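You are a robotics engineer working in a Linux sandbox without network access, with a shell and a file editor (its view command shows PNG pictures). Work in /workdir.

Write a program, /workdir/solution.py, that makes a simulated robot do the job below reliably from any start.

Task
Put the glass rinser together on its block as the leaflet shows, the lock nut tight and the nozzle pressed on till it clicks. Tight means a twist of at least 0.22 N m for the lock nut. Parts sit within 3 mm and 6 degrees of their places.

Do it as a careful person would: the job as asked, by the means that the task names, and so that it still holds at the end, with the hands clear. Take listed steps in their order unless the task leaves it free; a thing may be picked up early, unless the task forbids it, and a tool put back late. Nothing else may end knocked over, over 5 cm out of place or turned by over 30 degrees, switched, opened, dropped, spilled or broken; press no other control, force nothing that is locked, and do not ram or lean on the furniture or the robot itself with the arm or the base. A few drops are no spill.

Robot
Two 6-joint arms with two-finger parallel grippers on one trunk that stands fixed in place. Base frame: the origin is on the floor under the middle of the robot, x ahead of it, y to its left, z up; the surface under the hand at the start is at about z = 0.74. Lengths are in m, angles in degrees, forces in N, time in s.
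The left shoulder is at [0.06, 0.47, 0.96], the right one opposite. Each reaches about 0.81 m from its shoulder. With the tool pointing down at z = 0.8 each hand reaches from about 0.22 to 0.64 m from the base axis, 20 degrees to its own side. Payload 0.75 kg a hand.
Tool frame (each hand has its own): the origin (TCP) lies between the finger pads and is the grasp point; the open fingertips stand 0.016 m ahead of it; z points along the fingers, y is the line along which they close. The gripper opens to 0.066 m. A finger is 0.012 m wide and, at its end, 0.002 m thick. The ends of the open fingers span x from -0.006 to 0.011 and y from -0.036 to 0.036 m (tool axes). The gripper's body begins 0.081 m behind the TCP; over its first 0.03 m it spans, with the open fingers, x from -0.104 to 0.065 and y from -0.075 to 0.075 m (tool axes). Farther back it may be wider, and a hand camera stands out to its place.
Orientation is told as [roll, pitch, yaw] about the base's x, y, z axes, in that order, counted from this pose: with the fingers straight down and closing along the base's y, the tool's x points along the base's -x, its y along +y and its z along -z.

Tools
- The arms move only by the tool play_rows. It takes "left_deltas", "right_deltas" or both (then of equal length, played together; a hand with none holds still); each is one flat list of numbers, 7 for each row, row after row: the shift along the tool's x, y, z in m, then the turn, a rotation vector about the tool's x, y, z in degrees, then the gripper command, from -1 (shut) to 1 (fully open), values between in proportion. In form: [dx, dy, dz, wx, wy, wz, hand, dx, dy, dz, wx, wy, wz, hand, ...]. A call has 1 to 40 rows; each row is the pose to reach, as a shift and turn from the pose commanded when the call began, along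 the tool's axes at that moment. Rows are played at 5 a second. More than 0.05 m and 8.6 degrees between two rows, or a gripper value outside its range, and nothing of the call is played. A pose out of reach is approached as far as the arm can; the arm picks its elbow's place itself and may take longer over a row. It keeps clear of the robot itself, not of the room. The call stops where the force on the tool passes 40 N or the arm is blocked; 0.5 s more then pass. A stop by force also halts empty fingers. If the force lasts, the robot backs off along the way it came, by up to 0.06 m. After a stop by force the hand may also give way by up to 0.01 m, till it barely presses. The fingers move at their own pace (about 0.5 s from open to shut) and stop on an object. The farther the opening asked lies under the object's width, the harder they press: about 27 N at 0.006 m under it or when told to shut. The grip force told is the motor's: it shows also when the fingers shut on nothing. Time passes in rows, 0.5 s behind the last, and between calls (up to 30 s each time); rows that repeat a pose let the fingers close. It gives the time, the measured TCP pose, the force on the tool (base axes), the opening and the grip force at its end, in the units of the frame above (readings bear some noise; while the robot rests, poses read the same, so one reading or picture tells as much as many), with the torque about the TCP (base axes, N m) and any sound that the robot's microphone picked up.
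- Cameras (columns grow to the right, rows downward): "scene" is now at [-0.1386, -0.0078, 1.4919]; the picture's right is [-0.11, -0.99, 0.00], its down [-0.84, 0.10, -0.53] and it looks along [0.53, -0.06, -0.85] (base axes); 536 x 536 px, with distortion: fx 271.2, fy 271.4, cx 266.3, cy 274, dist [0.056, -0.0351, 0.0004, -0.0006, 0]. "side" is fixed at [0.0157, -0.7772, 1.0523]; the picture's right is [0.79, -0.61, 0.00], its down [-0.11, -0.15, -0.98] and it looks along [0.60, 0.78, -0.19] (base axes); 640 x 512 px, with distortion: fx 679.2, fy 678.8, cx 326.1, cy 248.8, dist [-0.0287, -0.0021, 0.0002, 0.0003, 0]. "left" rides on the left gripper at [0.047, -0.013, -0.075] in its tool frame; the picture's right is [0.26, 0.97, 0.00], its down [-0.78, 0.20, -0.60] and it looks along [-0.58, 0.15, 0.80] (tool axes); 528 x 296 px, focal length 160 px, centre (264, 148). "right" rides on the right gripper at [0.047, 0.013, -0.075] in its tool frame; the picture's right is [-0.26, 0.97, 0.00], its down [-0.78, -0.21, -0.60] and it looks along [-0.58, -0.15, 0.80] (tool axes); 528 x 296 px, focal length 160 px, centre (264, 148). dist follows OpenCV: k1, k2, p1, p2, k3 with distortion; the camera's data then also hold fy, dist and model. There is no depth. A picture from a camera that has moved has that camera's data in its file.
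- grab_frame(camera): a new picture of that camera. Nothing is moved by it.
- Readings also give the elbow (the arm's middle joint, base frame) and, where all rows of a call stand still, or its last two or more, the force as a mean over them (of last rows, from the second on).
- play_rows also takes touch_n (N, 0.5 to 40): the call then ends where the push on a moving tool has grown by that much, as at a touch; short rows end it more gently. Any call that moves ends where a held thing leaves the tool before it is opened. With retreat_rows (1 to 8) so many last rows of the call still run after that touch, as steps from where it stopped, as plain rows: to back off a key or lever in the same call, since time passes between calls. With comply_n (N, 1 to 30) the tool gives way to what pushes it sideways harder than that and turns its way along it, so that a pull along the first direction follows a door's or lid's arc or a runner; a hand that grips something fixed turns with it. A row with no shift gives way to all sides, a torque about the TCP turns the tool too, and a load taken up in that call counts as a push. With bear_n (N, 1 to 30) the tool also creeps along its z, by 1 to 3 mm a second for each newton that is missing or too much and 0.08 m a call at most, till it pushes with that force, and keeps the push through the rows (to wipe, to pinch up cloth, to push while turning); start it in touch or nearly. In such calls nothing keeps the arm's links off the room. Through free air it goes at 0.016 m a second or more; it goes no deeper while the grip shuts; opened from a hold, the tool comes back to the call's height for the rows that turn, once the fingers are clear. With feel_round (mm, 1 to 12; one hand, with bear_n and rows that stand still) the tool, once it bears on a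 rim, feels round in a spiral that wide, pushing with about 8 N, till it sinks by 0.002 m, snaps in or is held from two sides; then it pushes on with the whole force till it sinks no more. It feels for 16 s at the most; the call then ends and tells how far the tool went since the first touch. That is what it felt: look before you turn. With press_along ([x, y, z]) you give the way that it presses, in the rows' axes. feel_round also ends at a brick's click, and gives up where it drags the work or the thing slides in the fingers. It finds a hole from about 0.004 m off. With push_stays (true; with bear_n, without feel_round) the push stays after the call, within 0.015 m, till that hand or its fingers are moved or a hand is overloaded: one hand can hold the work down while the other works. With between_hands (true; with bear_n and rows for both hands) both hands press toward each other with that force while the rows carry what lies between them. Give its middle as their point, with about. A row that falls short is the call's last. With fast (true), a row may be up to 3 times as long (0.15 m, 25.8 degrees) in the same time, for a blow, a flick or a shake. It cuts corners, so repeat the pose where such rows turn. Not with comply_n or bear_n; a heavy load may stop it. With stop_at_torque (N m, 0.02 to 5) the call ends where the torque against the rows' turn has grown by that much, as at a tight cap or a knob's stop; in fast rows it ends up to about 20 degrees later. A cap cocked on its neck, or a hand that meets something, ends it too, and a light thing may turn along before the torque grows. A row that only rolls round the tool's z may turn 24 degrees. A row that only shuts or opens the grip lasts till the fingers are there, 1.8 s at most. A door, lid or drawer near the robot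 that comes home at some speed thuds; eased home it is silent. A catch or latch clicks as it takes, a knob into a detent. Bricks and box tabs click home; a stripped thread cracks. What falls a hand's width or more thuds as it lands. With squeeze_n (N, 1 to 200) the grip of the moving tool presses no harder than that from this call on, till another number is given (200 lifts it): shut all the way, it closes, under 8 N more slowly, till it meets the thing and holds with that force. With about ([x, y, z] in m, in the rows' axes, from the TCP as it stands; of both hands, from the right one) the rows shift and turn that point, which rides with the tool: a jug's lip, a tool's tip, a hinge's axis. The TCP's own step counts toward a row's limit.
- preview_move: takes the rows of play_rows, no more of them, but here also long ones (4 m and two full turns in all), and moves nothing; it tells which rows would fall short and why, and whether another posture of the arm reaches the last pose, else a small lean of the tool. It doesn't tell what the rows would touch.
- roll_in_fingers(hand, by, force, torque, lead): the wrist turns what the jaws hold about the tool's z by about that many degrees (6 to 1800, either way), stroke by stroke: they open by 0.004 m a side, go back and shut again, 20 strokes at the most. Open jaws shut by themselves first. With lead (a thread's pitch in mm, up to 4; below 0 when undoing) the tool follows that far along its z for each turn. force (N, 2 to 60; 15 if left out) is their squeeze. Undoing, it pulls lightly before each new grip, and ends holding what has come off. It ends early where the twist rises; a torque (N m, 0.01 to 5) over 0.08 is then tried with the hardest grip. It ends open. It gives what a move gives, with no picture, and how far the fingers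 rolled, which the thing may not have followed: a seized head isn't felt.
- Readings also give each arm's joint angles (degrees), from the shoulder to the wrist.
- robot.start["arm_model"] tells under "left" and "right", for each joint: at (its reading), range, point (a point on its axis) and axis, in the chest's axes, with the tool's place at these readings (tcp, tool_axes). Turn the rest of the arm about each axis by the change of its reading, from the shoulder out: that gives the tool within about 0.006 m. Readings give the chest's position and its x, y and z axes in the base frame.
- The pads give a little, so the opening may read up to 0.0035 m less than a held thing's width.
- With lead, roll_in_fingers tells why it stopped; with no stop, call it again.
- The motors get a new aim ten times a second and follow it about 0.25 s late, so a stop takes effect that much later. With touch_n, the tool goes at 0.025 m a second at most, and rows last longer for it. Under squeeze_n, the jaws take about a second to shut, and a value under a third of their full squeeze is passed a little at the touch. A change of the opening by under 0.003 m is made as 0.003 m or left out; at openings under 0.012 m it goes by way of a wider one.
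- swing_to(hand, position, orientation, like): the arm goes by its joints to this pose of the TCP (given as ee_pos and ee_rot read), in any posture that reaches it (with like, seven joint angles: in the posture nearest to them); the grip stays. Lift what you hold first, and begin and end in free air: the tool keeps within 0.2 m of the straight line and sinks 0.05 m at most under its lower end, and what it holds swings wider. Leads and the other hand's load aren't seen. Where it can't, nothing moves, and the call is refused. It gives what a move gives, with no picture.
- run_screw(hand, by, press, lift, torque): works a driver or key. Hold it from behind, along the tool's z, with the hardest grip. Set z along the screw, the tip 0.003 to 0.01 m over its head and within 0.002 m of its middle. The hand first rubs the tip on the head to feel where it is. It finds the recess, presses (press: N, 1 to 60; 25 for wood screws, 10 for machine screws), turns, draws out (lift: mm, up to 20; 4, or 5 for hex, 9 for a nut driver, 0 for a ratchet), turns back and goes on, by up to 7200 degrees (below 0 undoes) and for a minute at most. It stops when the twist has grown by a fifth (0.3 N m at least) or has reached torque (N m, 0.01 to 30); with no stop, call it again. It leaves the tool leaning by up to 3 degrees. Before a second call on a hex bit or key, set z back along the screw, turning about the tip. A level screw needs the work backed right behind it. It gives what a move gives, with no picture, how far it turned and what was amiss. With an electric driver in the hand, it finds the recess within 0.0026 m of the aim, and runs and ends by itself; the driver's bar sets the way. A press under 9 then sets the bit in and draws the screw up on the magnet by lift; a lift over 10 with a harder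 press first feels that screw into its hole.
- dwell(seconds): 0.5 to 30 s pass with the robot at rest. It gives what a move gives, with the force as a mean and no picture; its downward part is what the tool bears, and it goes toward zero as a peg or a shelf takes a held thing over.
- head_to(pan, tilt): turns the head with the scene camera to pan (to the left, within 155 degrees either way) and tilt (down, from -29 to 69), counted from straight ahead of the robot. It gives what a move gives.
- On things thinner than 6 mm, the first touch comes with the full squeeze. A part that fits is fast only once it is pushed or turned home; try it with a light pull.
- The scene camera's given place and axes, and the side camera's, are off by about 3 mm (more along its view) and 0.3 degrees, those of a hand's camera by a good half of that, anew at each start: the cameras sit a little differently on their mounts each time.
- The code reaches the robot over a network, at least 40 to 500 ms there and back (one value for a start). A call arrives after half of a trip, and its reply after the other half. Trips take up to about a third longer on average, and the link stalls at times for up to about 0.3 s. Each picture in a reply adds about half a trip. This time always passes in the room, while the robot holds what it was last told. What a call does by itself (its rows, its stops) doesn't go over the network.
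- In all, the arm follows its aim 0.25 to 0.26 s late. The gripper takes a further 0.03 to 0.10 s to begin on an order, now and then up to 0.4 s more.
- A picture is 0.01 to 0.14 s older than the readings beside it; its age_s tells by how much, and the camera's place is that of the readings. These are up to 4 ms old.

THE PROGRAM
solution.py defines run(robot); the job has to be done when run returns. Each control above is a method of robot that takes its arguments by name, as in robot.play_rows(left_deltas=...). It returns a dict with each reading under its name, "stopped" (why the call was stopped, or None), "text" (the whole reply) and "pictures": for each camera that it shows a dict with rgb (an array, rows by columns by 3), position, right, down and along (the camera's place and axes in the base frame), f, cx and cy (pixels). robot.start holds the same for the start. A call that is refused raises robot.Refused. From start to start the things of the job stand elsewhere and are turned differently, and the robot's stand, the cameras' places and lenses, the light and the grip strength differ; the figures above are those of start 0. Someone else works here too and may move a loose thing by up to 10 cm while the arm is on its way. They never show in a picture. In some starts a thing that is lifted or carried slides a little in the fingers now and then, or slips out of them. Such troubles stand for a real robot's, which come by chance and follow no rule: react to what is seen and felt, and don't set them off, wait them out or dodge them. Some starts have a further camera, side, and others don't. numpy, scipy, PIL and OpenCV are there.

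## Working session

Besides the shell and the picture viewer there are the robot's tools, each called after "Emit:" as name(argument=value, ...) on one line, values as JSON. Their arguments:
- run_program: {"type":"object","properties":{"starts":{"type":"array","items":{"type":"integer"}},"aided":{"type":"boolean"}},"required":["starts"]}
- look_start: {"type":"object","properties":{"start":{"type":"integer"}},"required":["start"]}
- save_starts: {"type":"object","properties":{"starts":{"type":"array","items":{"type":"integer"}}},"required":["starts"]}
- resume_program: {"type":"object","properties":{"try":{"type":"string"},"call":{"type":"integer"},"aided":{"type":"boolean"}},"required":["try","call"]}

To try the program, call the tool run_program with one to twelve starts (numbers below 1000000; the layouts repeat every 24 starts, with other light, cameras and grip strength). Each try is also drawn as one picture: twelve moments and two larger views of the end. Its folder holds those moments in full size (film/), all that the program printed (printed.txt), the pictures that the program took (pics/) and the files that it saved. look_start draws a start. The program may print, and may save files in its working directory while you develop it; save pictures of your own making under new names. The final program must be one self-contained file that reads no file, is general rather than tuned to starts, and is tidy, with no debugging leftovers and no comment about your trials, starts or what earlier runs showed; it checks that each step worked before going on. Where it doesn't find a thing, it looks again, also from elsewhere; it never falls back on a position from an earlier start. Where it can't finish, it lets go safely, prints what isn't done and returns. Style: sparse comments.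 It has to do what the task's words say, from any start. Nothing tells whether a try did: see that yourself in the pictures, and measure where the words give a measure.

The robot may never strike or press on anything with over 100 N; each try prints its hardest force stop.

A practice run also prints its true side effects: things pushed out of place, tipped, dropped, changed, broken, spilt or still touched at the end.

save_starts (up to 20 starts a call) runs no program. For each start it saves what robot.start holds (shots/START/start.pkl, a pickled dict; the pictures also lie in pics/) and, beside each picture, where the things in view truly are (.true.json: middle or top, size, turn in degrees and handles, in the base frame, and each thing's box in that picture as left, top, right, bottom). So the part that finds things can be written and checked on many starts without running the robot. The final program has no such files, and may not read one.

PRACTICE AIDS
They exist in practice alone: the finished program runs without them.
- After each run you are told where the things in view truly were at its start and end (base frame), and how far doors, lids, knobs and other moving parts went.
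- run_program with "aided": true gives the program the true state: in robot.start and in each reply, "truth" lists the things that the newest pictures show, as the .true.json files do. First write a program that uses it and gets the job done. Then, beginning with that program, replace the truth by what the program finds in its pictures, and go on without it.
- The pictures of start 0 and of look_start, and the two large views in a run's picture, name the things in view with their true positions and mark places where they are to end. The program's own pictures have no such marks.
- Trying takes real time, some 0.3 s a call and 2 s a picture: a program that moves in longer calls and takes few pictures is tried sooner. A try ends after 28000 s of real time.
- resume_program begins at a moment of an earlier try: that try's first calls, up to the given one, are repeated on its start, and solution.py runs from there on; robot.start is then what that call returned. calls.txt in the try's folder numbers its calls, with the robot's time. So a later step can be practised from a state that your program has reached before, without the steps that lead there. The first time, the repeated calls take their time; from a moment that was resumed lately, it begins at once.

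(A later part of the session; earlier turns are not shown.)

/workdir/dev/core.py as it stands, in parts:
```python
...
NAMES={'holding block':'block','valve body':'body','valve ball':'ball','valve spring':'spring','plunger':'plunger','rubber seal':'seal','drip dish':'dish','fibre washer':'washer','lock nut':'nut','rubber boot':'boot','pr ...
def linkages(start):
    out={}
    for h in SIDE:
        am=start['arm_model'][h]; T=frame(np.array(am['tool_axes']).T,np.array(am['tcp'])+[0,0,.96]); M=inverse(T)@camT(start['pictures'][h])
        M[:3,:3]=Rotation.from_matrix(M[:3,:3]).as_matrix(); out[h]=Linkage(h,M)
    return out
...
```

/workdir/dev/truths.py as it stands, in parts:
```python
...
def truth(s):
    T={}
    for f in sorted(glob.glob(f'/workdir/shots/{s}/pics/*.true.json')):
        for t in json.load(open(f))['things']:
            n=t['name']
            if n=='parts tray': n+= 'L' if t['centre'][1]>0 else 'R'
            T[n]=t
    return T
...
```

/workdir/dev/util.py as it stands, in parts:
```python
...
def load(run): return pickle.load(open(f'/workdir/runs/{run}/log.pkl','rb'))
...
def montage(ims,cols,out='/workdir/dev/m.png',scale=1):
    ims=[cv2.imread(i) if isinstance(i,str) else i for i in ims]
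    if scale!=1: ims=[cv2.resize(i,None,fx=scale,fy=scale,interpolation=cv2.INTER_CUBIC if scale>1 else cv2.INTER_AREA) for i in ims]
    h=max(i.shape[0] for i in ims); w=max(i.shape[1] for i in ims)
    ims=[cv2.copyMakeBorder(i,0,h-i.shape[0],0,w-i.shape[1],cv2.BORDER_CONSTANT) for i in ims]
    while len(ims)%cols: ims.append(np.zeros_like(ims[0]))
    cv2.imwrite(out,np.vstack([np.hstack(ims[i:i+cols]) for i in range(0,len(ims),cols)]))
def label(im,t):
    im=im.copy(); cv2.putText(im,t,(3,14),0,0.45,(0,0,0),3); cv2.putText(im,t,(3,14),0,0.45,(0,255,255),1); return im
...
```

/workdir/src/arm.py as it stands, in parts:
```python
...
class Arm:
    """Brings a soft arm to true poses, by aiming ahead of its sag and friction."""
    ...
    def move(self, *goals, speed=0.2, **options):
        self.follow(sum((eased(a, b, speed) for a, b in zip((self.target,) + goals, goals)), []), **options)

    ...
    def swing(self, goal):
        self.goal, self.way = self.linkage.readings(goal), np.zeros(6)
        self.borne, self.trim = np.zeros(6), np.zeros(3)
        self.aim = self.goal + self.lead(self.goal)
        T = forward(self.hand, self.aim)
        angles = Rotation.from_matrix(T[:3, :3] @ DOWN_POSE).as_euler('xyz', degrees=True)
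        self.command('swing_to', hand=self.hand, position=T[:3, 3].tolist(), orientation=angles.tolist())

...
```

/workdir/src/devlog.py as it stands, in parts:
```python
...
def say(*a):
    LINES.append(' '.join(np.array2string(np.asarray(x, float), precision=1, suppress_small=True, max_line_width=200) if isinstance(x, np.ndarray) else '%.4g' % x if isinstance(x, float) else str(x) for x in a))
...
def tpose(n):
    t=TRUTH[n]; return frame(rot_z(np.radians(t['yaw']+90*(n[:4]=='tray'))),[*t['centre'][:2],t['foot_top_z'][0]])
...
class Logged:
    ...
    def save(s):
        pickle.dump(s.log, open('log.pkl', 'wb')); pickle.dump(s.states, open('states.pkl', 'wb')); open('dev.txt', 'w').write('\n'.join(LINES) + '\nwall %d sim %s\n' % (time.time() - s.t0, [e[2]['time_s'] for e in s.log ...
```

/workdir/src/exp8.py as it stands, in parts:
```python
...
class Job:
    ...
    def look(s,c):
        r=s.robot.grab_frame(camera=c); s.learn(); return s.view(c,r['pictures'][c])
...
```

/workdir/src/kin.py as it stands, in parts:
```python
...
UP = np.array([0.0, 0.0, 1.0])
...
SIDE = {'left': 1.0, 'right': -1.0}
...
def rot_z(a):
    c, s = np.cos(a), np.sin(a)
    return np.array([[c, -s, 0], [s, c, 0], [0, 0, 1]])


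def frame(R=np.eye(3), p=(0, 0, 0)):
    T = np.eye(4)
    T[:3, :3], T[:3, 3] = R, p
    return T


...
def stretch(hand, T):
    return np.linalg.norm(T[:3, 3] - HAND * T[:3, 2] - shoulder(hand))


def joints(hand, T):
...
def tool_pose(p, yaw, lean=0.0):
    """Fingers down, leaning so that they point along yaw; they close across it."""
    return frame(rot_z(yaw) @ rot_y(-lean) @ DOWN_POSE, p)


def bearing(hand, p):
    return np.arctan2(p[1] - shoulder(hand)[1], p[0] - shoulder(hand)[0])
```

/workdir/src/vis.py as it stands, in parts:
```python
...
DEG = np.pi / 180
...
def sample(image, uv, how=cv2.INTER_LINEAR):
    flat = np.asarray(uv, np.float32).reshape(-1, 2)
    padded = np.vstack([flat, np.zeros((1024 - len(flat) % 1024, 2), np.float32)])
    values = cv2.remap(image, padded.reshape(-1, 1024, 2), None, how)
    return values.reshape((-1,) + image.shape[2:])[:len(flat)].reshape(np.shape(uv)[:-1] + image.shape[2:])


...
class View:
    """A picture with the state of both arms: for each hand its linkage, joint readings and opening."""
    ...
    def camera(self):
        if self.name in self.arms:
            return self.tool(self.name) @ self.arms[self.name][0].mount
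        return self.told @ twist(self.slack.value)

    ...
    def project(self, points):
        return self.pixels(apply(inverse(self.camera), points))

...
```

```bash
cd /workdir; cat src/exp9.py src/exp10.py src/exp11.py src/exp12.py src/exp13.py; cat dev/util.py dev/core.py dev/truths.py dev/build.py
```

```text
    def rep(s,a,tag,names=()):
        r=a.reply
        if names: s.look(a.hand)
        say(tag,r['time_s'],fmt(a.pose),'q5',a.q[5]/DEG,r[a.hand+'_contact_force'],r[a.hand+'_moment'],a.width,*[tr(n) for n in names])
    def screw(s):
        a=s.arms['left']; t=s.T['nut']; s.look('left')
        p=t.pose[:3,3]+UP*(2*MM+TIP[2]); T=tool_pose(p,bearing('left',p)); a.grip(.050); a.move(s.above(a,T,.87)); a.settle(T,TIP*[0,0,1],.6*MM,UP*.008)
        a.roll(-150*DEG,115*DEG)
        for k in range(7):
            a.grip(0,squeeze_n=10)
            a.roll(300*DEG,60*DEG,stop_at_torque=.2); st=a.reply['stopped']
            a.grip(.048); a.roll(-150*DEG-a.q[5],115*DEG); a.settle(shifted(a.target,-UP*1.7*MM*(not st)),TIP*[0,0,1],.8*MM,UP*.008)
            if st: break
        a.grip(0,squeeze_n=200); a.follow([a.target]*3,[5,10,15]); s.rep(a,'press')
        for k in range(12): a.roll(2*DEG,5*DEG); s.rep(a,'bit',('nut','body','block')*(k%3==2))
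        a.follow([a.target]*3,[20,25,30]); s.rep(a,'press')
        for k in range(9): a.roll(2*DEG,5*DEG); s.rep(a,'bit',('nut','body','block')*(k%3==2))
        a.follow([a.target]*3,[15,0,-5]); a.grip(.05); s.rep(a,'open'); a.move(s.above(a,a.target)); a.roll(-a.q[5],115*DEG)
        for p in ([.45,.3,.9],[.3,.4,.9],[.35,.0,.9]): a.move(s.at('left',p),s.at('left',np.array(p)-UP*.01)); say('miss',a.miss(TIP)/MM)
        a.swing(s.at('left',[.35,.3,.92]))
        for p in ([.45,.3,.9],[.3,.4,.9],[.35,.0,.9]): a.move(s.at('left',p),s.at('left',np.array(p)-UP*.01)); say('miss',a.miss(TIP)/MM)
        s.look('left')
        for n in ('block','nut','body','dish','plunger','washer'): s.T[n].put(tpose(n))
    def go(s):
        L,R=s.arms.values(); last=L; s.screw()
        for a,n,base,top,depth in ((L,'boot','plunger',36,12),(R,'star','plunger',54,14),(R,'nozzle','plunger',54,4)):
            say(n,len(s.robot.log)); s.robot.note['tag']=n; s.keep(n)
            if a is not last: s.goto(last,s.at(last.hand,[.35,.3*SIDE[last.hand],.9])); last=a
            s.survey(a,['nut','plunger'])
            t=s.T[n]; s.pick(a,t); s.place(a,t,base,top,depth)
            if n=='nozzle':
                s.keep('press')
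                for f in (0,5,10,15,20,25): a.follow([shifted(a.target,UP*(a.pose-a.target)[2,3])]*3,f); s.rep(a,'press %d'%f,('nozzle','plunger'))
                a.follow([a.target]*3,[15,0,-5])
            s.release(a,t,.76)
        s.survey(a,['star','nozzle','plunger']); s.keep('end')
    def onnut(s,a,t,q5):
        v=s.look('left'); s.locate(t,[v],3*MM,z=.3*MM); p=t.pose[:3,3]+UP*(2*MM+TIP[2]); T=tool_pose(p,bearing('left',p)-q5*DEG)
        a.settle(T,TIP*[0,0,1],.8*MM,UP*.008)
    def screw(s):
        a=s.arms['left']; t=s.T['nut']; s.look('left'); s.T['block'].put(tpose('block'))
        p=t.pose[:3,3]+UP*(8*MM+TIP[2]); T=tool_pose(p,bearing('left',p)); a.grip(.060); a.move(s.above(a,T,.87),T)
        for k in range(7):
            a.roll(-150*DEG-a.goal[5],115*DEG); s.onnut(a,t,-150); a.grip(0,squeeze_n=22); w=a.width
            a.roll(300*DEG,45*DEG,stop_at_torque=.15); st=a.reply['stopped']; s.rep(a,'turned %s'%w,('nut','block'))
            a.grip(.060); t.put(shifted(t.pose,-UP*2*MM*(a.q[5]+150*DEG)/6.283))
            if st: break
        a.move(s.above(a,a.target)); a.swing(s.above(a,T,.89)); a.move(T); s.onnut(a,t,0)
        a.grip(0,squeeze_n=200); a.follow([a.target]*3,[5,10,15]); s.rep(a,'press %s'%a.reply['left_finger_force'])
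        for k in range(12): a.roll(2*DEG,5*DEG); s.rep(a,'bit',('nut','body','block')*(k%3==2))
        a.follow([a.target]*3,[10,0,-5]); a.grip(.05); s.rep(a,'open'); a.move(s.above(a,a.target))
    def go(s):
        L,R=s.arms.values(); last=a=L; t=s.T['nut']; s.look('left')
        p=t.pose[:3,3]+UP*(8*MM+TIP[2]); T=tool_pose(p,bearing('left',p)); a.move(T); a.roll(-100*DEG,100*DEG); s.onnut(a,t,-100)
        a.grip(0,squeeze_n=200); a.press(5,10,15); n=0
        for k in range(70):
            a.roll((4 if n==0 else 2)*DEG,10*DEG); m=a.reply['left_moment'][2]; n+=m>.2 or n>0
            if n: s.rep(a,'bit %d'%k,('nut','body','block')*(n%2==1))
            if n>10: break
        a.press(10,0,-5); a.grip(.05); s.rep(a,'open',('nut','body','block')); a.move(s.above(a,a.target))
        for a,n,base,top,depth in ((L,'boot','plunger',36,12),(R,'star','plunger',54,14),(R,'nozzle','plunger',54,4)):
            say(n,len(s.robot.log)); s.robot.note['tag']=n; s.keep(n)
            if a is not last: s.goto(last,s.at(last.hand,[.35,.3*SIDE[last.hand],.9])); last=a
            s.T['plunger'].put(tpose('plunger')); s.survey(a,['nut','plunger'])
            t=s.T[n]; s.pick(a,t); s.place(a,t,base,top,depth)
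            if n=='nozzle':
                s.keep('press')
                for f in (2,4,6,8,10,13,16,20,24): a.press(f,f); s.rep(a,'press %d'%f,('nozzle','plunger','star'))
                a.press(10,0,-5)
            s.release(a,t,.76)
        s.look('right'); say(tr('nozzle'),tr('plunger'),tr('star')); s.keep('end')
    def go(s):
        a=s.arms['right']; t=s.T['nozzle']; N=('nozzle','plunger'); T=a.target
        for f in (0,5,10,15): a.follow([shifted(a.target,UP*(a.pose-a.target)[2,3])]*3,f); s.rep(a,'press %d'%f,N)
        a.move(shifted(T,-UP*.002),speed=.02); s.rep(a,'eased',N)
        for f in (2,6,10,14): a.press(f,f); s.rep(a,'press %d'%f,N)
        a.move(shifted(T,UP*.012),speed=.03); s.rep(a,'off',N); a.settle(shifted(T,UP*.0065),t.pose[:3,3],.5*MM,UP*.008); a.move(T,speed=.02); s.rep(a,'on',N)
        for f in (2,6,10,14,17): a.press(f,f); s.rep(a,'press %d'%f,N)
    def go(s):
        a=s.arms['right']; t=s.T['nozzle']; s.look('right'); N=('nozzle','plunger','star','boot')
        c=s.T['nut'].pose[:3,3]*[1,1,0]; say('axis',c*1e3,tr('nut'))
        for k,(d,f) in enumerate((((0,0),0),((0,0),10),((.002,.002),0))):
            T=tool_pose(c+UP*(.848+TIP[2])+[*d,0],bearing('right',c)); a.grip(.03); a.move(s.above(a,T,.885))
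            for yaw in (0,90):
                T2=T@frame(rot_z(yaw*DEG)); a.move(shifted(T2,UP*.008)); a.settle(T2,TIP*[0,0,1],.4*MM,UP*.008); a.grip(0,squeeze_n=15)
                if f: a.press(5,f,f); a.press(5,0,-3)
                s.rep(a,'held',N[:2]); a.grip(.03); s.rep(a,'let go',N)
        a.command('dwell',seconds=20); s.rep(a,'later',N)
        a.grip(0,squeeze_n=15); a.move(shifted(a.target,UP*.006),speed=.02); s.rep(a,'pulled',N+('nut',))
import sys,pickle,glob,json,os
sys.path.insert(0,'/workdir/src'); sys.path.insert(0,'/workdir/dev')
from kin import *
np.set_printoptions(precision=4,suppress=True,linewidth=180)
def load(run): return pickle.load(open(f'/workdir/runs/{run}/log.pkl','rb'))
def camT(p): return frame(np.array([p['right'],p['down'],p['along']]).T,p['position'])
def montage(ims,cols,out='/workdir/dev/m.png',scale=1):
    ims=[cv2.imread(i) if isinstance(i,str) else i for i in ims]
    if scale!=1: ims=[cv2.resize(i,None,fx=scale,fy=scale,interpolation=cv2.INTER_CUBIC if scale>1 else cv2.INTER_AREA) for i in ims]
    h=max(i.shape[0] for i in ims); w=max(i.shape[1] for i in ims)
    ims=[cv2.copyMakeBorder(i,0,h-i.shape[0],0,w-i.shape[1],cv2.BORDER_CONSTANT) for i in ims]
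    while len(ims)%cols: ims.append(np.zeros_like(ims[0]))
    cv2.imwrite(out,np.vstack([np.hstack(ims[i:i+cols]) for i in range(0,len(ims),cols)]))
def label(im,t):
    im=im.copy(); cv2.putText(im,t,(3,14),0,0.45,(0,0,0),3); cv2.putText(im,t,(3,14),0,0.45,(0,255,255),1); return im
def plot(series,w=620,h=260,title='',lines=True):
    im=np.full((h,w,3),255,np.uint8); cols=[(200,0,0),(0,0,220),(0,150,0),(0,140,220),(150,0,150),(0,0,0),(150,150,0),(120,120,120)]
    X=np.concatenate([np.asarray(s[0],float) for s in series]); Y=np.concatenate([np.asarray(s[1],float) for s in series])
    x0,x1,y0,y1=X.min(),X.max()+1e-9,Y.min(),Y.max()+1e-9
    def ticks(a,b):
        st=10**np.floor(np.log10((b-a)/2)); st*=1 if (b-a)/st<8 else 2
        return np.arange(np.ceil(a/st)*st,b,st)
    fx=lambda x:int(40+(x-x0)/(x1-x0)*(w-50)); fy=lambda y:int(h-20-(y-y0)/(y1-y0)*(h-35))
    for t in ticks(x0,x1): cv2.line(im,(fx(t),0),(fx(t),h-15),(225,225,225)); cv2.putText(im,f'{t:.4g}' if abs(t)>1e-9 else '0',(fx(t)-8,h-4),0,0.35,(0,0,0))
    for t in ticks(y0,y1): cv2.line(im,(35,fy(t)),(w,fy(t)),(225,225,225)); cv2.putText(im,f'{t:.4g}' if abs(t)>1e-9 else '0',(1,fy(t)+4),0,0.35,(0,0,0))
    for i,s in enumerate(series):
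        P=[(fx(a),fy(b)) for a,b in zip(s[0],s[1])]
        if lines: cv2.polylines(im,[np.array(P)],False,cols[i%8],1,cv2.LINE_AA)
        for p in P: cv2.circle(im,p,2,cols[i%8],-1)
    cv2.putText(im,title,(45,12),0,0.45,(0,0,0)); return im
def shots(run):
    """list of dict(cam,file,pic,truth,note,read) for every grab_frame"""
    log=load(run); files=sorted(glob.glob(f'/workdir/runs/{run}/pics/*.png'),key=lambda f:int(os.path.basename(f).split('_')[0])); files=[f for f in files if not os.path.basename(f).startswith('000_')]
    out=[]; last=log[0][2]
    grabs=[i for i,e in enumerate(log) if e[0]=='grab_frame']
    files=files[len(files)-len(grabs):]
    for i,(n,k,r,note) in enumerate(log):
        if 'left_ee_pos' in r: last=r
        if n=='grab_frame':
            f=files[len(out)]; c=k['camera']; assert c in f
            out.append(dict(cam=c,file=f,pic=r['pictures'][c],truth={t['name']+('' if t['name']!='parts tray' else 'LR'[t['centre'][1]<0]):t for t in r.get('truth',[])},note=note,read=last,call=i))
    return out
def project(p,X,C=None):
    C=camT(p) if C is None else C
    x=apply(inverse(C),X); return x[...,:2]/x[...,2:]*p['f']+[p['cx'],p['cy']]
def crop(im,c,r,size):
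    M=np.array([[size/2/r,0,size/2-c[0]*size/2/r],[0,size/2/r,size/2-c[1]*size/2/r]])
    return cv2.warpAffine(im,M,(size,size),flags=cv2.INTER_CUBIC)
from util import *
import truths
for _f in ('vis','shapes'): exec(compile(open(f'/workdir/src/{_f}.py').read(),f'/workdir/src/{_f}.py','exec'))
NAMES={'holding block':'block','valve body':'body','valve ball':'ball','valve spring':'spring','plunger':'plunger','rubber seal':'seal','drip dish':'dish','fibre washer':'washer','lock nut':'nut','rubber boot':'boot','press star':'star','spray nozzle':'nozzle','parts trayL':'trayL','parts trayR':'trayR'}
def linkages(start):
    out={}
    for h in SIDE:
        am=start['arm_model'][h]; T=frame(np.array(am['tool_axes']).T,np.array(am['tcp'])+[0,0,.96]); M=inverse(T)@camT(start['pictures'][h])
        M[:3,:3]=Rotation.from_matrix(M[:3,:3]).as_matrix(); out[h]=Linkage(h,M)
    return out
def mkview(s,L,**k):
    p=dict(s['pic']); p['rgb']=cv2.imread(s['file'])[...,::-1]
    v=View(s['cam'],p,{h:(L[h],joints(h,read_pose(s['read'],h)),s['read'][h+'_grip_width']) for h in SIDE},**k); v.s=s
    return v
def show(v,things,others=(),sc=2,box=None,mask=False,gamma=0.8):
    im=(255*(v.rgb[...,::-1]/255)**gamma).astype(np.uint8)
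    if mask: im[v.clear==0]//=2; im[v.clear==0,2]+=50
    x0,y0=0,0
    if box is not None:
        c,r=box; x0,y0=int(c[0]-r),int(c[1]-r); im=cv2.warpAffine(im,np.float32([[1,0,-x0],[0,1,-y0]]),(2*r,2*r))
    im=cv2.resize(im,None,fx=sc,fy=sc,interpolation=cv2.INTER_CUBIC)
    for t in things:
        s=Sighting(v,t,others)
        if len(s.uv)<1: continue
        s.match(1.5)
        for u,w,m in zip((s.uv-[x0,y0]+.5)*sc-.5,s.weight,s.miss):
            cv2.circle(im,tuple((u*8).round().astype(int)),7,(255,0,0) if w==0 else (0,255,0) if abs(m)<.4 else (0,0,255),-1,cv2.LINE_AA,3)
    return im
def tpose(t): return frame(rot_z(np.radians(t['yaw'])),[*t['centre'][:2],t['foot_top_z'][0]])
def state(run,tag):
    S=pickle.loads(pickle.load(open(f'/workdir/runs/{run}/states.pkl','rb'))[tag]); L={}
    for h,d in S['arms'].items():
        l=L[h]=Linkage(h,d['m']); l.offsets.value,l.foot_error.value,l.mount_error.value=d['v']
    return L,{n:Thing(n,SHAPES.get(n,TRAY),P,h) for n,(P,h) in S['things'].items()}
import json,glob,pickle,sys
def truth(s):
    T={}
    for f in sorted(glob.glob(f'/workdir/shots/{s}/pics/*.true.json')):
        for t in json.load(open(f))['things']:
            n=t['name']
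            if n=='parts tray': n+= 'L' if t['centre'][1]>0 else 'R'
            T[n]=t
    return T
if __name__=='__main__':
  for s in range(24):
    T=truth(s)
    d=pickle.load(open(f'/workdir/shots/{s}/start.pkl','rb'))
    print('---',s,d['left_ee_pos'],d['right_ee_pos'],d['head pan, tilt'],d['chest position'], d['pictures']['side']['position'])
    for n in sorted(T):
        t=T[n]; print('  ',n.ljust(14),t['centre'],t['size'],t['yaw'],t['tilt'],t['foot_top_z'], {k:v for k,v in t.items() if k not in('name','centre','size','yaw','tilt','foot_top_z','box')} or '')
import sys,pickle,base64
# build.py files... [@run:tag]
files=[a for a in sys.argv[1:] if a[0]!='@']; st=[a[1:] for a in sys.argv[1:] if a[0]=='@']
s=''.join(open(f'/workdir/src/{f}.py').read() for f in files)
if st:
    run,tag=st[0].split(':'); b=pickle.load(open(f'/workdir/runs/{run}/states.pkl','rb'))[tag]
    s=s.replace('STATE = None','STATE = pickle.loads(base64.b64decode(%r))'%base64.b64encode(b)); print('resume',run,'call',pickle.loads(b)['call']+len(open(f'/workdir/runs/{run}/calls.txt').readlines())-len(pickle.load(open(f'/workdir/runs/{run}/log.pkl','rb')))+1)
open('/workdir/solution.py','w').write(s); compile(s,'solution','exec')
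```

View /workdir/start0/pics/000_scene.png

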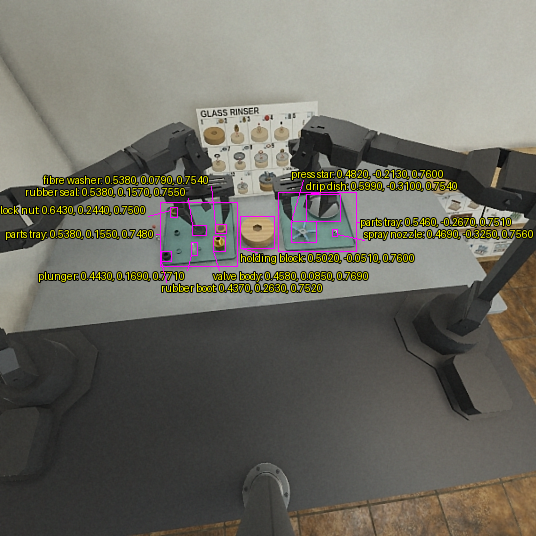

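View /workdir/dev/m.png

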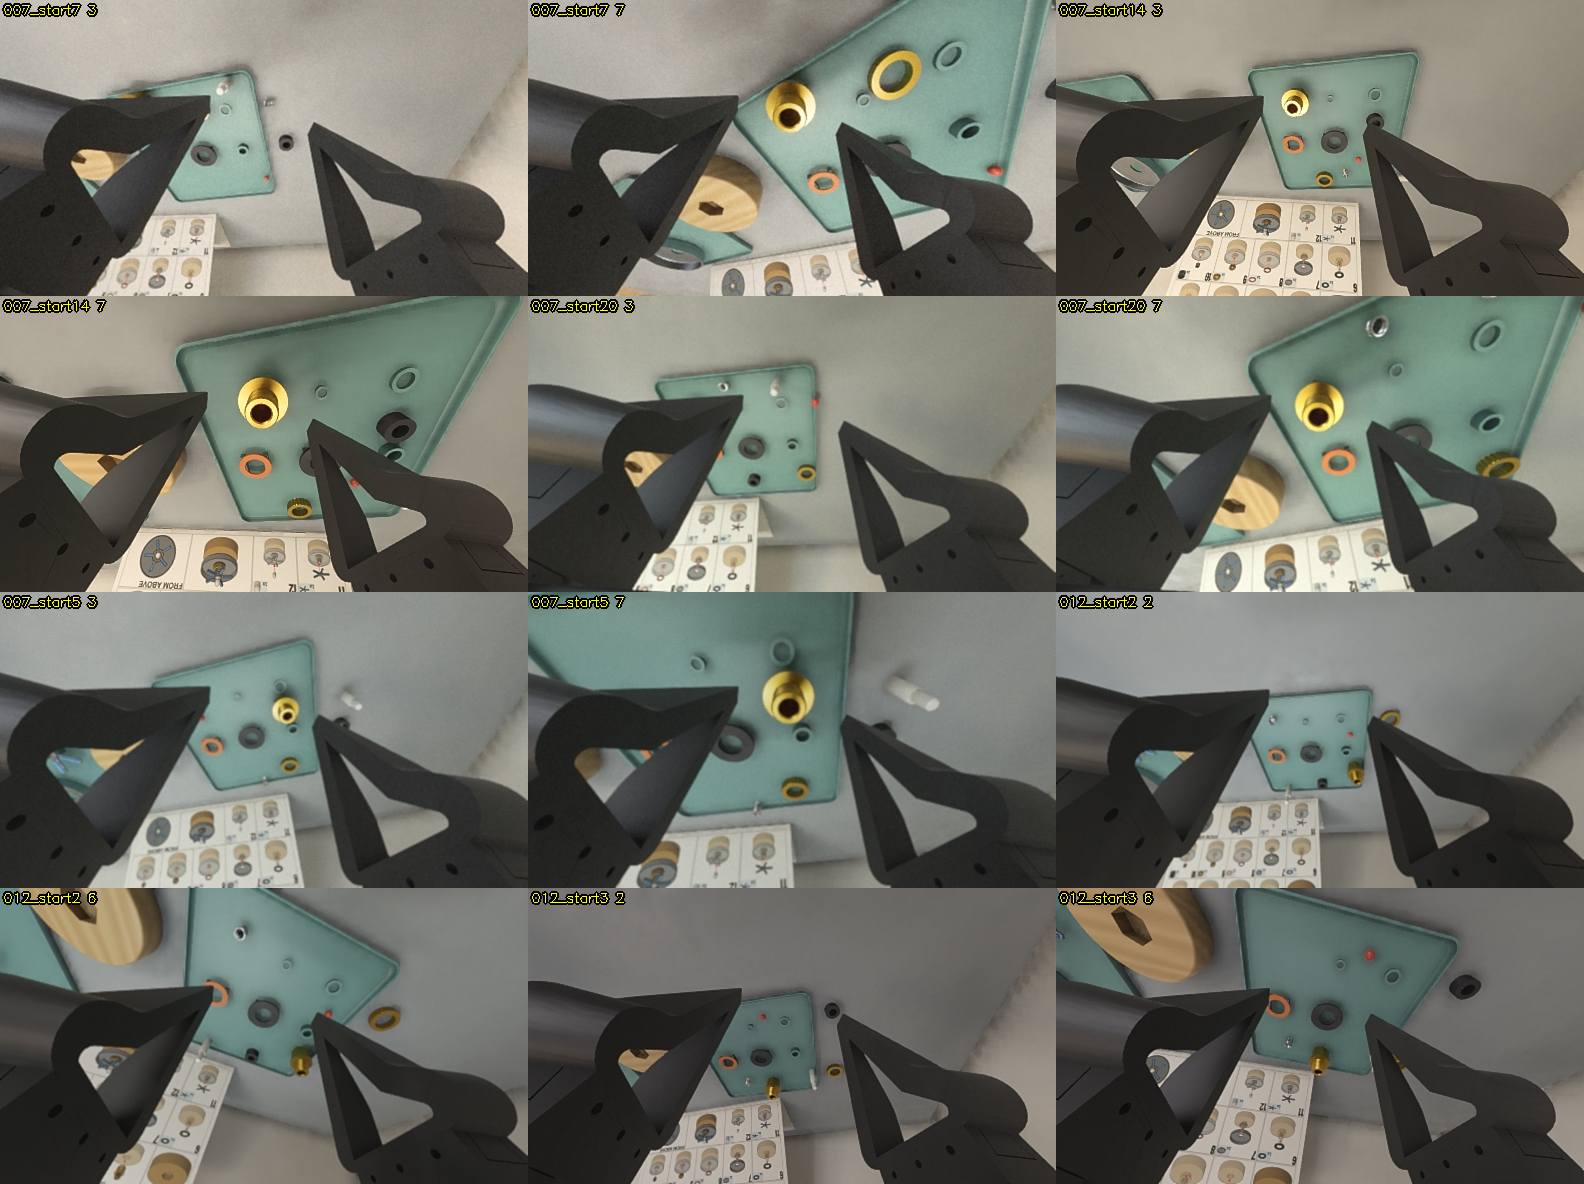

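```bash
cd /workdir/dev; cat > d1.py <<'E'
from core import *
ims=[]
col=dict(block=(90,160,210),body=(0,200,220),ball=(0,0,255),spring=(120,120,120),plunger=(255,0,255),seal=(0,0,0),washer=(0,120,255),nut=(0,150,150),boot=(40,40,40),dish=(150,150,150),star=(255,100,0),nozzle=(100,100,100))
for s in range(24):
    T=truths.truth(s); im=np.full((400,400,3),255,np.uint8)
    yL=T['parts trayL']['centre'][1]
    f=lambda x,y:(int(200-(y-yL+.02)*900),int(200-(x-.56)*900))
    for n,t in T.items():
        c=t['centre']; k=NAMES.get(n,n)
        if k in col:
            cv2.circle(im,f(c[0],c[1]),int(max(t['size'][:2])*450),col[k],2 if t['tilt']<20 else -1)
        else:
            R=rot_z(np.radians(t['yaw']))[:2,:2]; P=np.array([[1,1],[1,-1],[-1,-1],[-1,1]])*np.array(t['size'][:2])/2@R.T+c[:2]
            cv2.polylines(im,[np.array([f(*p) for p in P])],True,(130,130,0),1)
    for h,r in (((0,80),10),((-80.5,70),9),((-80,0),5)): cv2.circle(im,f(.538+h[0]/1e3,yL+h[1]/1e3),r,(200,200,100),1)
    cv2.circle(im,f(.06,.47),int(.59*900),(200,200,200),1)
    ims.append(label(im,str(s)))
montage(ims,6,scale=.8)
print([n for n in truths.truth(0)])
for s in range(24):
    T=truths.truth(s)
    for n,t in T.items():
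        k=NAMES.get(n,n)
        if k in('body','ball','spring','plunger','nut','boot') and ((t['tilt']>2 and k!='ball') or min(abs(t['foot_top_z'][0]-z) for z in (.74,.744))>.0011): print(s,k,t['centre'],t['tilt'],t['yaw'],t['foot_top_z'])
print({n:(t['centre'],t['size'],t['yaw'],t['tilt']) for n,t in truths.truth(3).items() if n not in NAMES})
E
python3 d1.py
```

```text
Traceback (most recent call last):
  File "/workdir/dev/d1.py", line 6, in <module>
    yL=T['parts trayL']['centre'][1]
       ~^^^^^^^^^^^^^^^
KeyError: 'parts trayL'
```

View /workdir/dev/m.png

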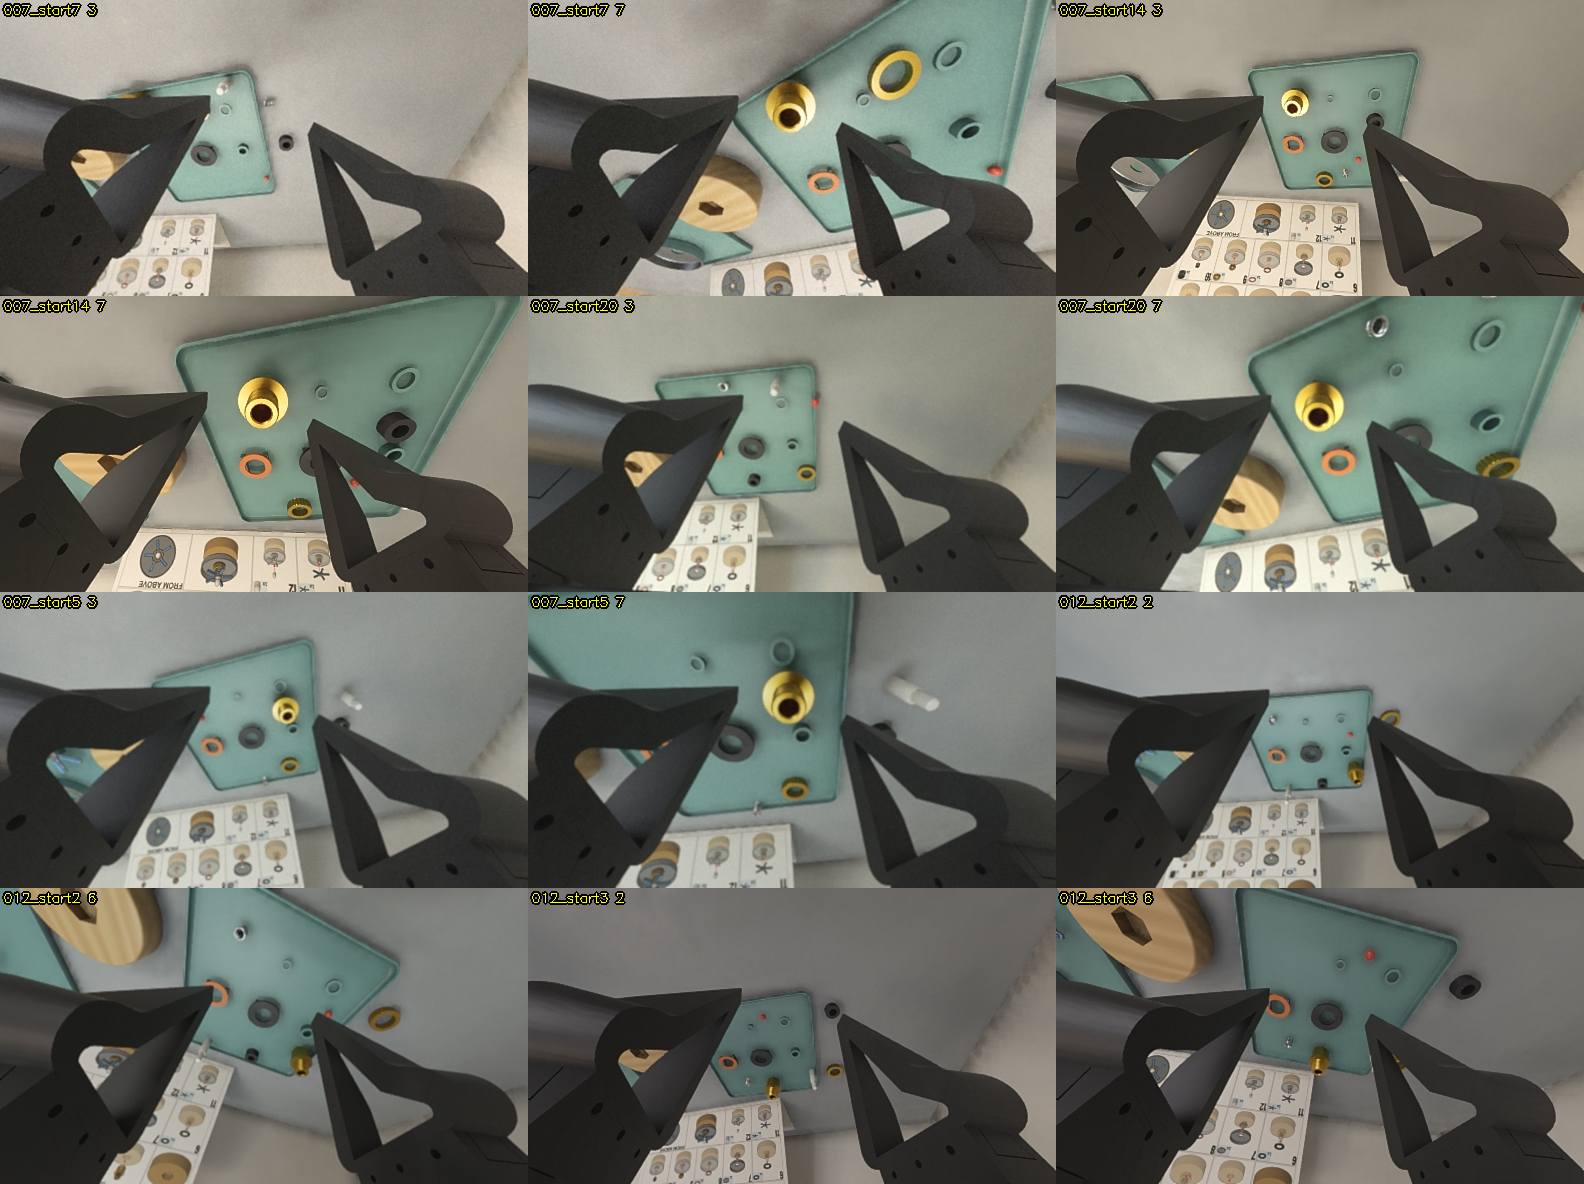

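```bash
cd /workdir/dev; sed -i "s/yL=T\['parts trayL'\]\['centre'\]\[1\]/yL=T['parts trayL']['centre'][1] if 'parts trayL' in T else T['rubber seal']['centre'][1]-.002/" d1.py; python3 d1.py
```

```text
['holding block', 'valve body', 'valve ball', 'valve spring', 'plunger', 'rubber seal', 'drip dish', 'fibre washer', 'rubber boot', 'press star', 'lock nut', 'spray nozzle', 'parts trayL', 'parts trayR']
7 spring [0.458, 0.299, 0.746] 90 175.0 [0.738, 0.754]
14 plunger [0.648, 0.457, 0.747] 90 178.0 [0.737, 0.756]
20 ball [0.458, 0.329, 0.758] 0 -11.0 [0.752, 0.764]
{}
```

View /workdir/dev/m.png

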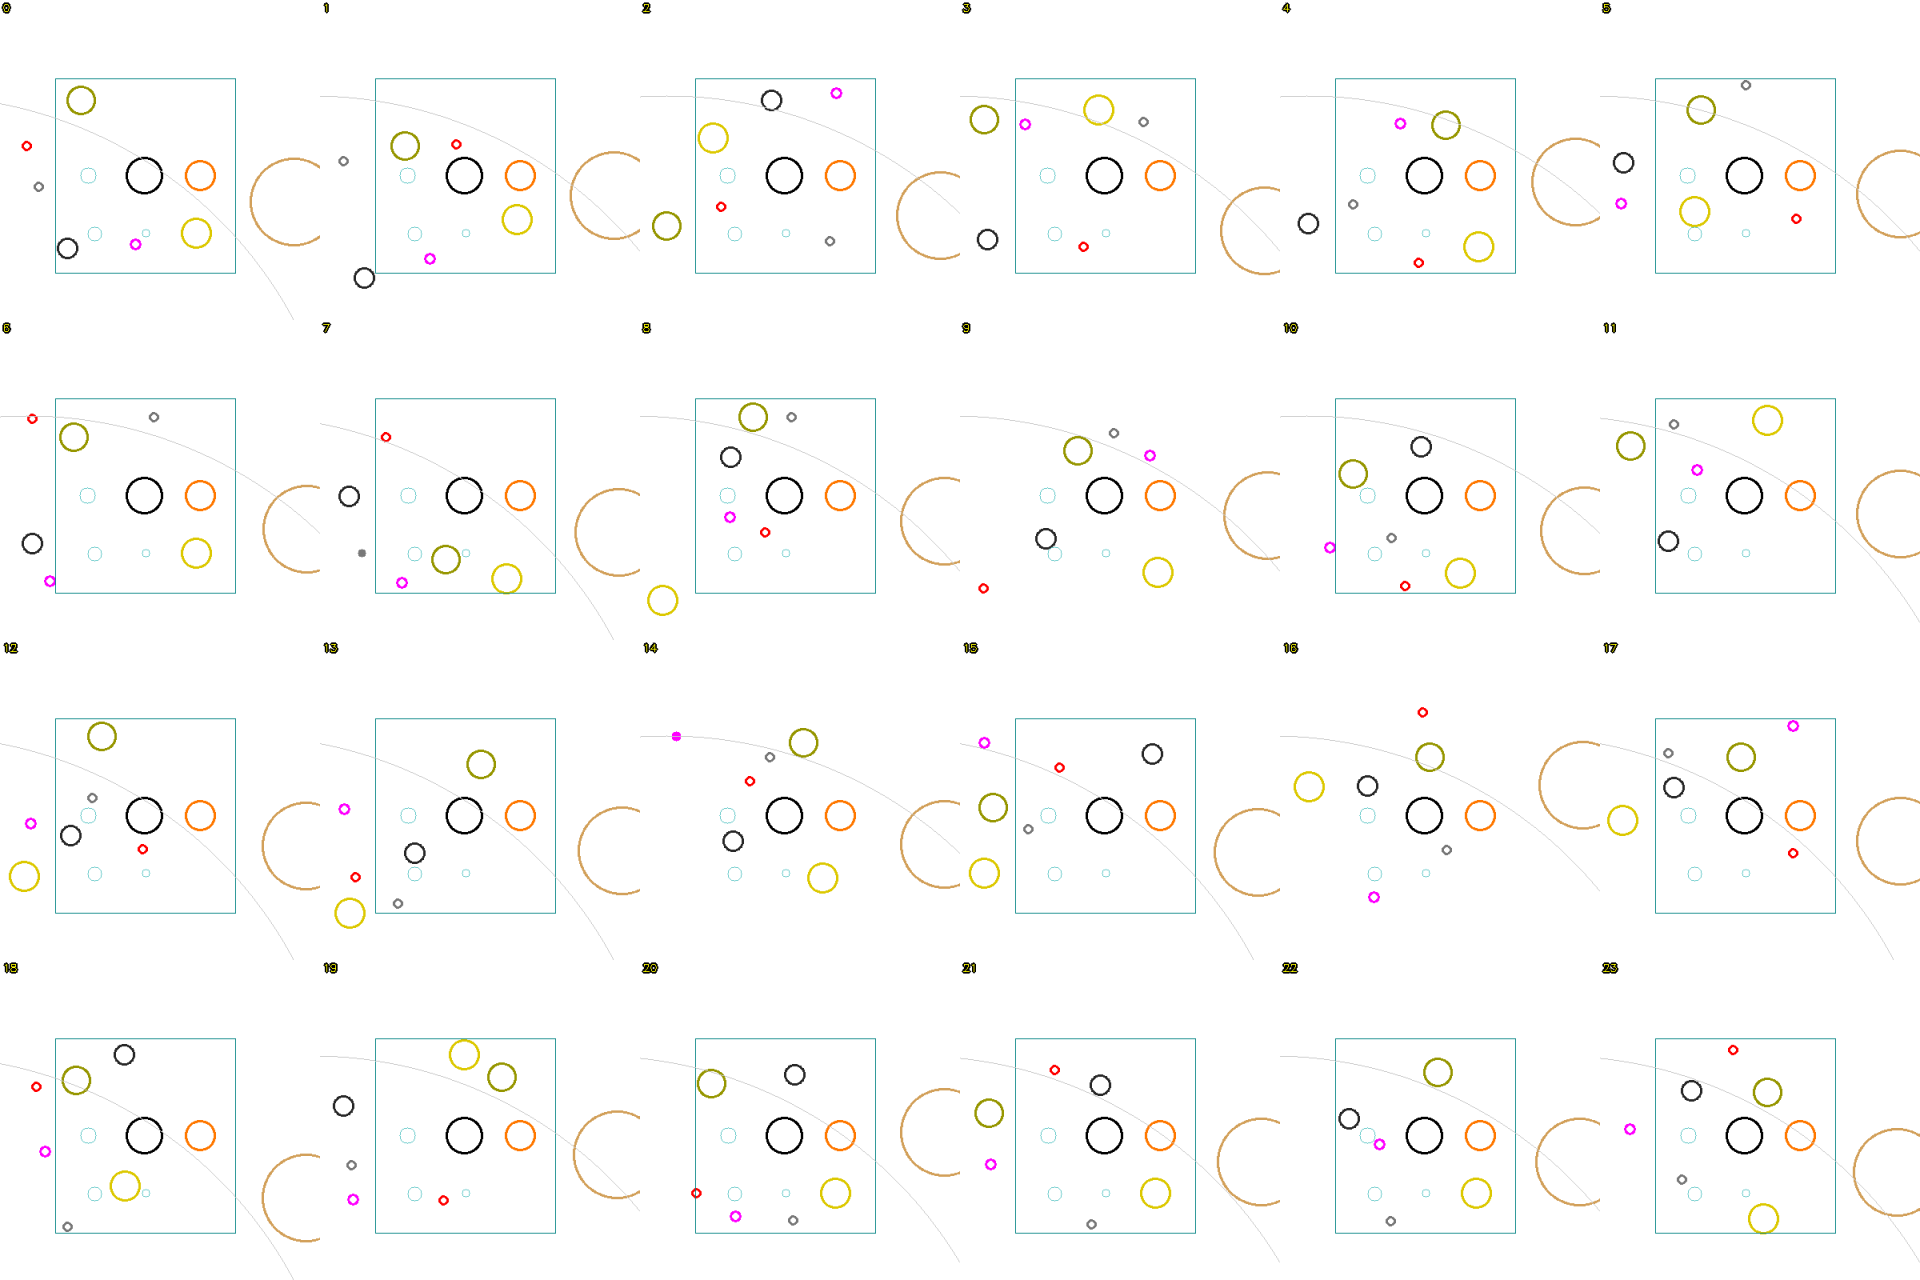

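```bash
cd /workdir/dev; cat > d2.py <<'E'
from core import *
st=pickle.load(open('/workdir/shots/0/start.pkl','rb')); L=linkages(st)
def facing(h,p,d,turn=0,lean=0):
    for le in range(lean,70):
        T=tool_pose(p,bearing(h,p),le*DEG)@frame(rot_z(-turn*DEG),[0,0,-d])
        if stretch(h,T)<.575: break
    return T,le
ims=[]
for yL in (.155,.305):
  for h in SIDE:
    c=np.array([.538,yL-.43*(h=='right'),.74]); b=np.array([.5,yL-.215,.78]); s=SIDE[h]
    G=np.stack(np.meshgrid(np.arange(.8,.25,-.002),np.arange(.4,-.4,-.002)+c[1],[.745],indexing='ij'),-1)[:,:,0]
    N=np.zeros(G.shape[:2])
    if h=='left': P=[(c+[-.07,.15,0],.2,-35,5),(c+[.09,.15,0],.18,30,10),(c+[.0,.04,0],.22,-10,15),(c+[.1,-.03,0],.16,15,10),(c+[-.09,0,0],.16,55,0),(b,.13,-25,10),(np.array([.335,.01,.74]),.13,50,0)]
    else: P=[(c+[0,-.05,0],.22,35,10),(c+[.04,0,0],.17,-25,10),(c+[-.07,0,0],.15,-55,0),(b,.13,25,10),(np.array([.335,.01,.74]),.13,-50,0)]
    for p,d,t,le in P:
        T,le=facing(h,p,d,t,le); q=joints(h,T); print(h,T[:3,3],le,np.degrees(q).round())
        v=View(h,st['pictures'][h],{h:(L[h],q,.066)}); m=sample(v.clear,v.project(G),cv2.INTER_NEAREST)
        N+=m*(np.linalg.norm(G-v.camera[:3,3],axis=2)<.42)
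    im=cv2.applyColorMap((N*40).clip(0,255).astype(np.uint8),cv2.COLORMAP_JET)
    f=lambda x,y:(int((c[1]+.4-y)/.002),int((.8-x)/.002))
    cv2.rectangle(im,f(c[0]-.13,c[1]-.12),f(c[0]+.13,c[1]+.12),(255,255,255)); ims.append(im)
montage(ims,2)
E
python3 d2.py
```

```text
left [0.4518 0.3115 0.9392] 5 [-22.  13.  97.  -0.  65.  35.]
left [0.598  0.3137 0.9173] 10 [-16.  37.  62.   0.  71. -30.]
left [0.4886 0.2234 0.9525] 15 [-30.  19.  86.  -0.  60.  10.]
left [0.5933 0.1517 0.8913] 19 [-31.  47.  51.   0.  63. -15.]
left [0.448 0.155 0.9  ] 0 [-39.  32.  73.   0.  74. -55.]
left [ 0.4676 -0.0209  0.8997] 23 [-50.  48.  49.  -0.  60.  25.]
left [0.335 0.01  0.87 ] 0 [-59.  42.  62.   0.  76. -50.]
right [ 0.5014 -0.3361  0.9567] 10 [ 17.  15.  90.   0.  65. -35.]
right [ 0.5504 -0.2854  0.9074] 10 [21. 30. 77.  0. 63. 25.]
right [ 0.468 -0.275  0.89 ] 0 [26. 24. 89.  0. 66. 55.]
right [ 0.4835 -0.0754  0.908 ] 10 [ 43.  42.  55.  -0.  73. -25.]
right [0.335 0.01  0.87 ] 0 [60. 46. 54.  0. 80. 50.]
left [0.4506 0.4556 0.9392] 5 [ -2.   7. 105.  -0.  63.  35.]
left [0.5968 0.4558 0.9173] 10 [ -2.  32.  71.  -0.  67. -30.]
left [0.4829 0.3594 0.9525] 15 [-15.   9. 101.   0.  55.  10.]
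left [0.6117 0.2839 0.8976] 10 [-19.  44.  54.   0.  72. -15.]
left [0.448 0.305 0.9  ] 0 [-23.  18.  97.   0.  65. -55.]
left [0.4829 0.1048 0.908 ] 10 [-41.  37.  64.   0.  69.  25.]
left [0.335 0.01  0.87 ] 0 [-59.  42.  62.   0.  76. -50.]
right [ 0.5055 -0.1951  0.9567] 10 [ 32.  28.  71.  -0.  71. -35.]
right [ 0.551  -0.143   0.9069] 11 [34. 45. 51.  0. 74. 25.]
right [ 0.468 -0.125  0.89 ] 0 [40. 41. 61.  0. 79. 55.]
right [0.4635 0.0436 0.8958] 27 [ 52.  49.  49.  -0.  56. -25.]
right [0.335 0.01  0.87 ] 0 [60. 46. 54.  0. 80. 50.]
```

View /workdir/dev/m.png

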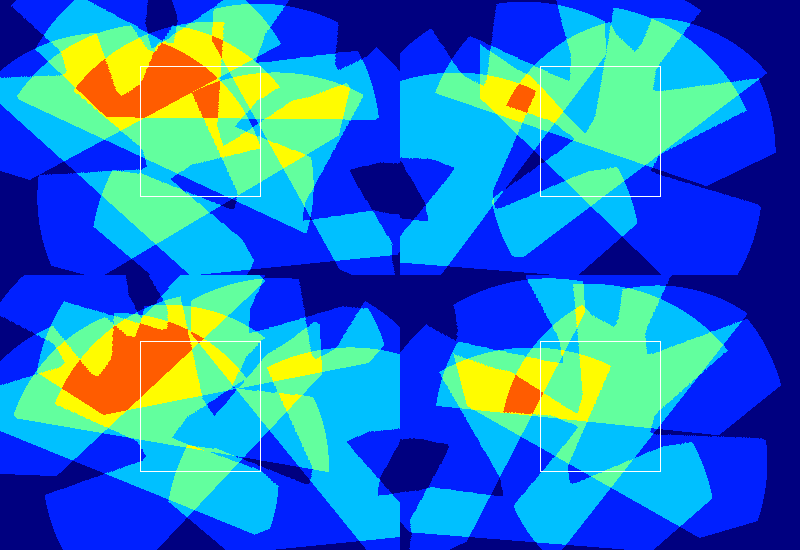

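```bash
cd /workdir/src; cat > exp14.py <<'E'
def facing(h,p,d,turn=0,lean=0):
    for le in range(lean,70):
        T=tool_pose(p,bearing(h,p),le*DEG)@frame(rot_z(-turn*DEG),[0,0,-d])
        if stretch(h,T)<.575: break
    return T
def run(robot):
    robot = Logged(robot)
    try:
        arms={h:Arm(robot,h) for h in SIDE}; look=lambda c:robot.grab_frame(camera=c)
        park={h:tool_pose([.33,.47*SIDE[h],.93],0) for h in SIDE}
        for h,a in arms.items(): a.swing(park[h])
        robot.head_to(pan=0,tilt=52); look('scene')
        for h,a in arms.items():
            c=tpose('tray'+h[0].upper())[:3,3]; b=tpose('block')[:3,3]+UP*.04; st=np.array([.335,.01,.74])
            if h=='left': P=[(c+[-.14,.13,0],.2,0,0),(c+[-.04,.15,0],.18,-35,0),(c+[.09,.15,0],.18,30,10),(c+[-.04,.04,0],.22,-10,15),(c+[.1,-.03,0],.16,15,10),(c+[0,0,0],.17,20,0),(c+[-.1,-.02,0],.17,45,0),(b,.13,-25,10),(st,.13,50,0)]
            else: P=[(c+[-.05,-.05,0],.22,25,10),(c+[.04,0,0],.17,-25,10),(c+[-.09,0,0],.16,-45,0),(b,.13,25,10),(st,.13,-50,0)]
            for p,d,t,le in P: a.move(facing(h,p,d,t,le)); look(h)
            a.move(tool_pose([.3,.2*SIDE[h],.93],0),park[h])
        look('scene')
    except Exception: say(traceback.format_exc())
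    finally: robot.save()
E
python3 ../dev/build.py kin vis shapes arm devlog exp14
```

```text
(no output)
```

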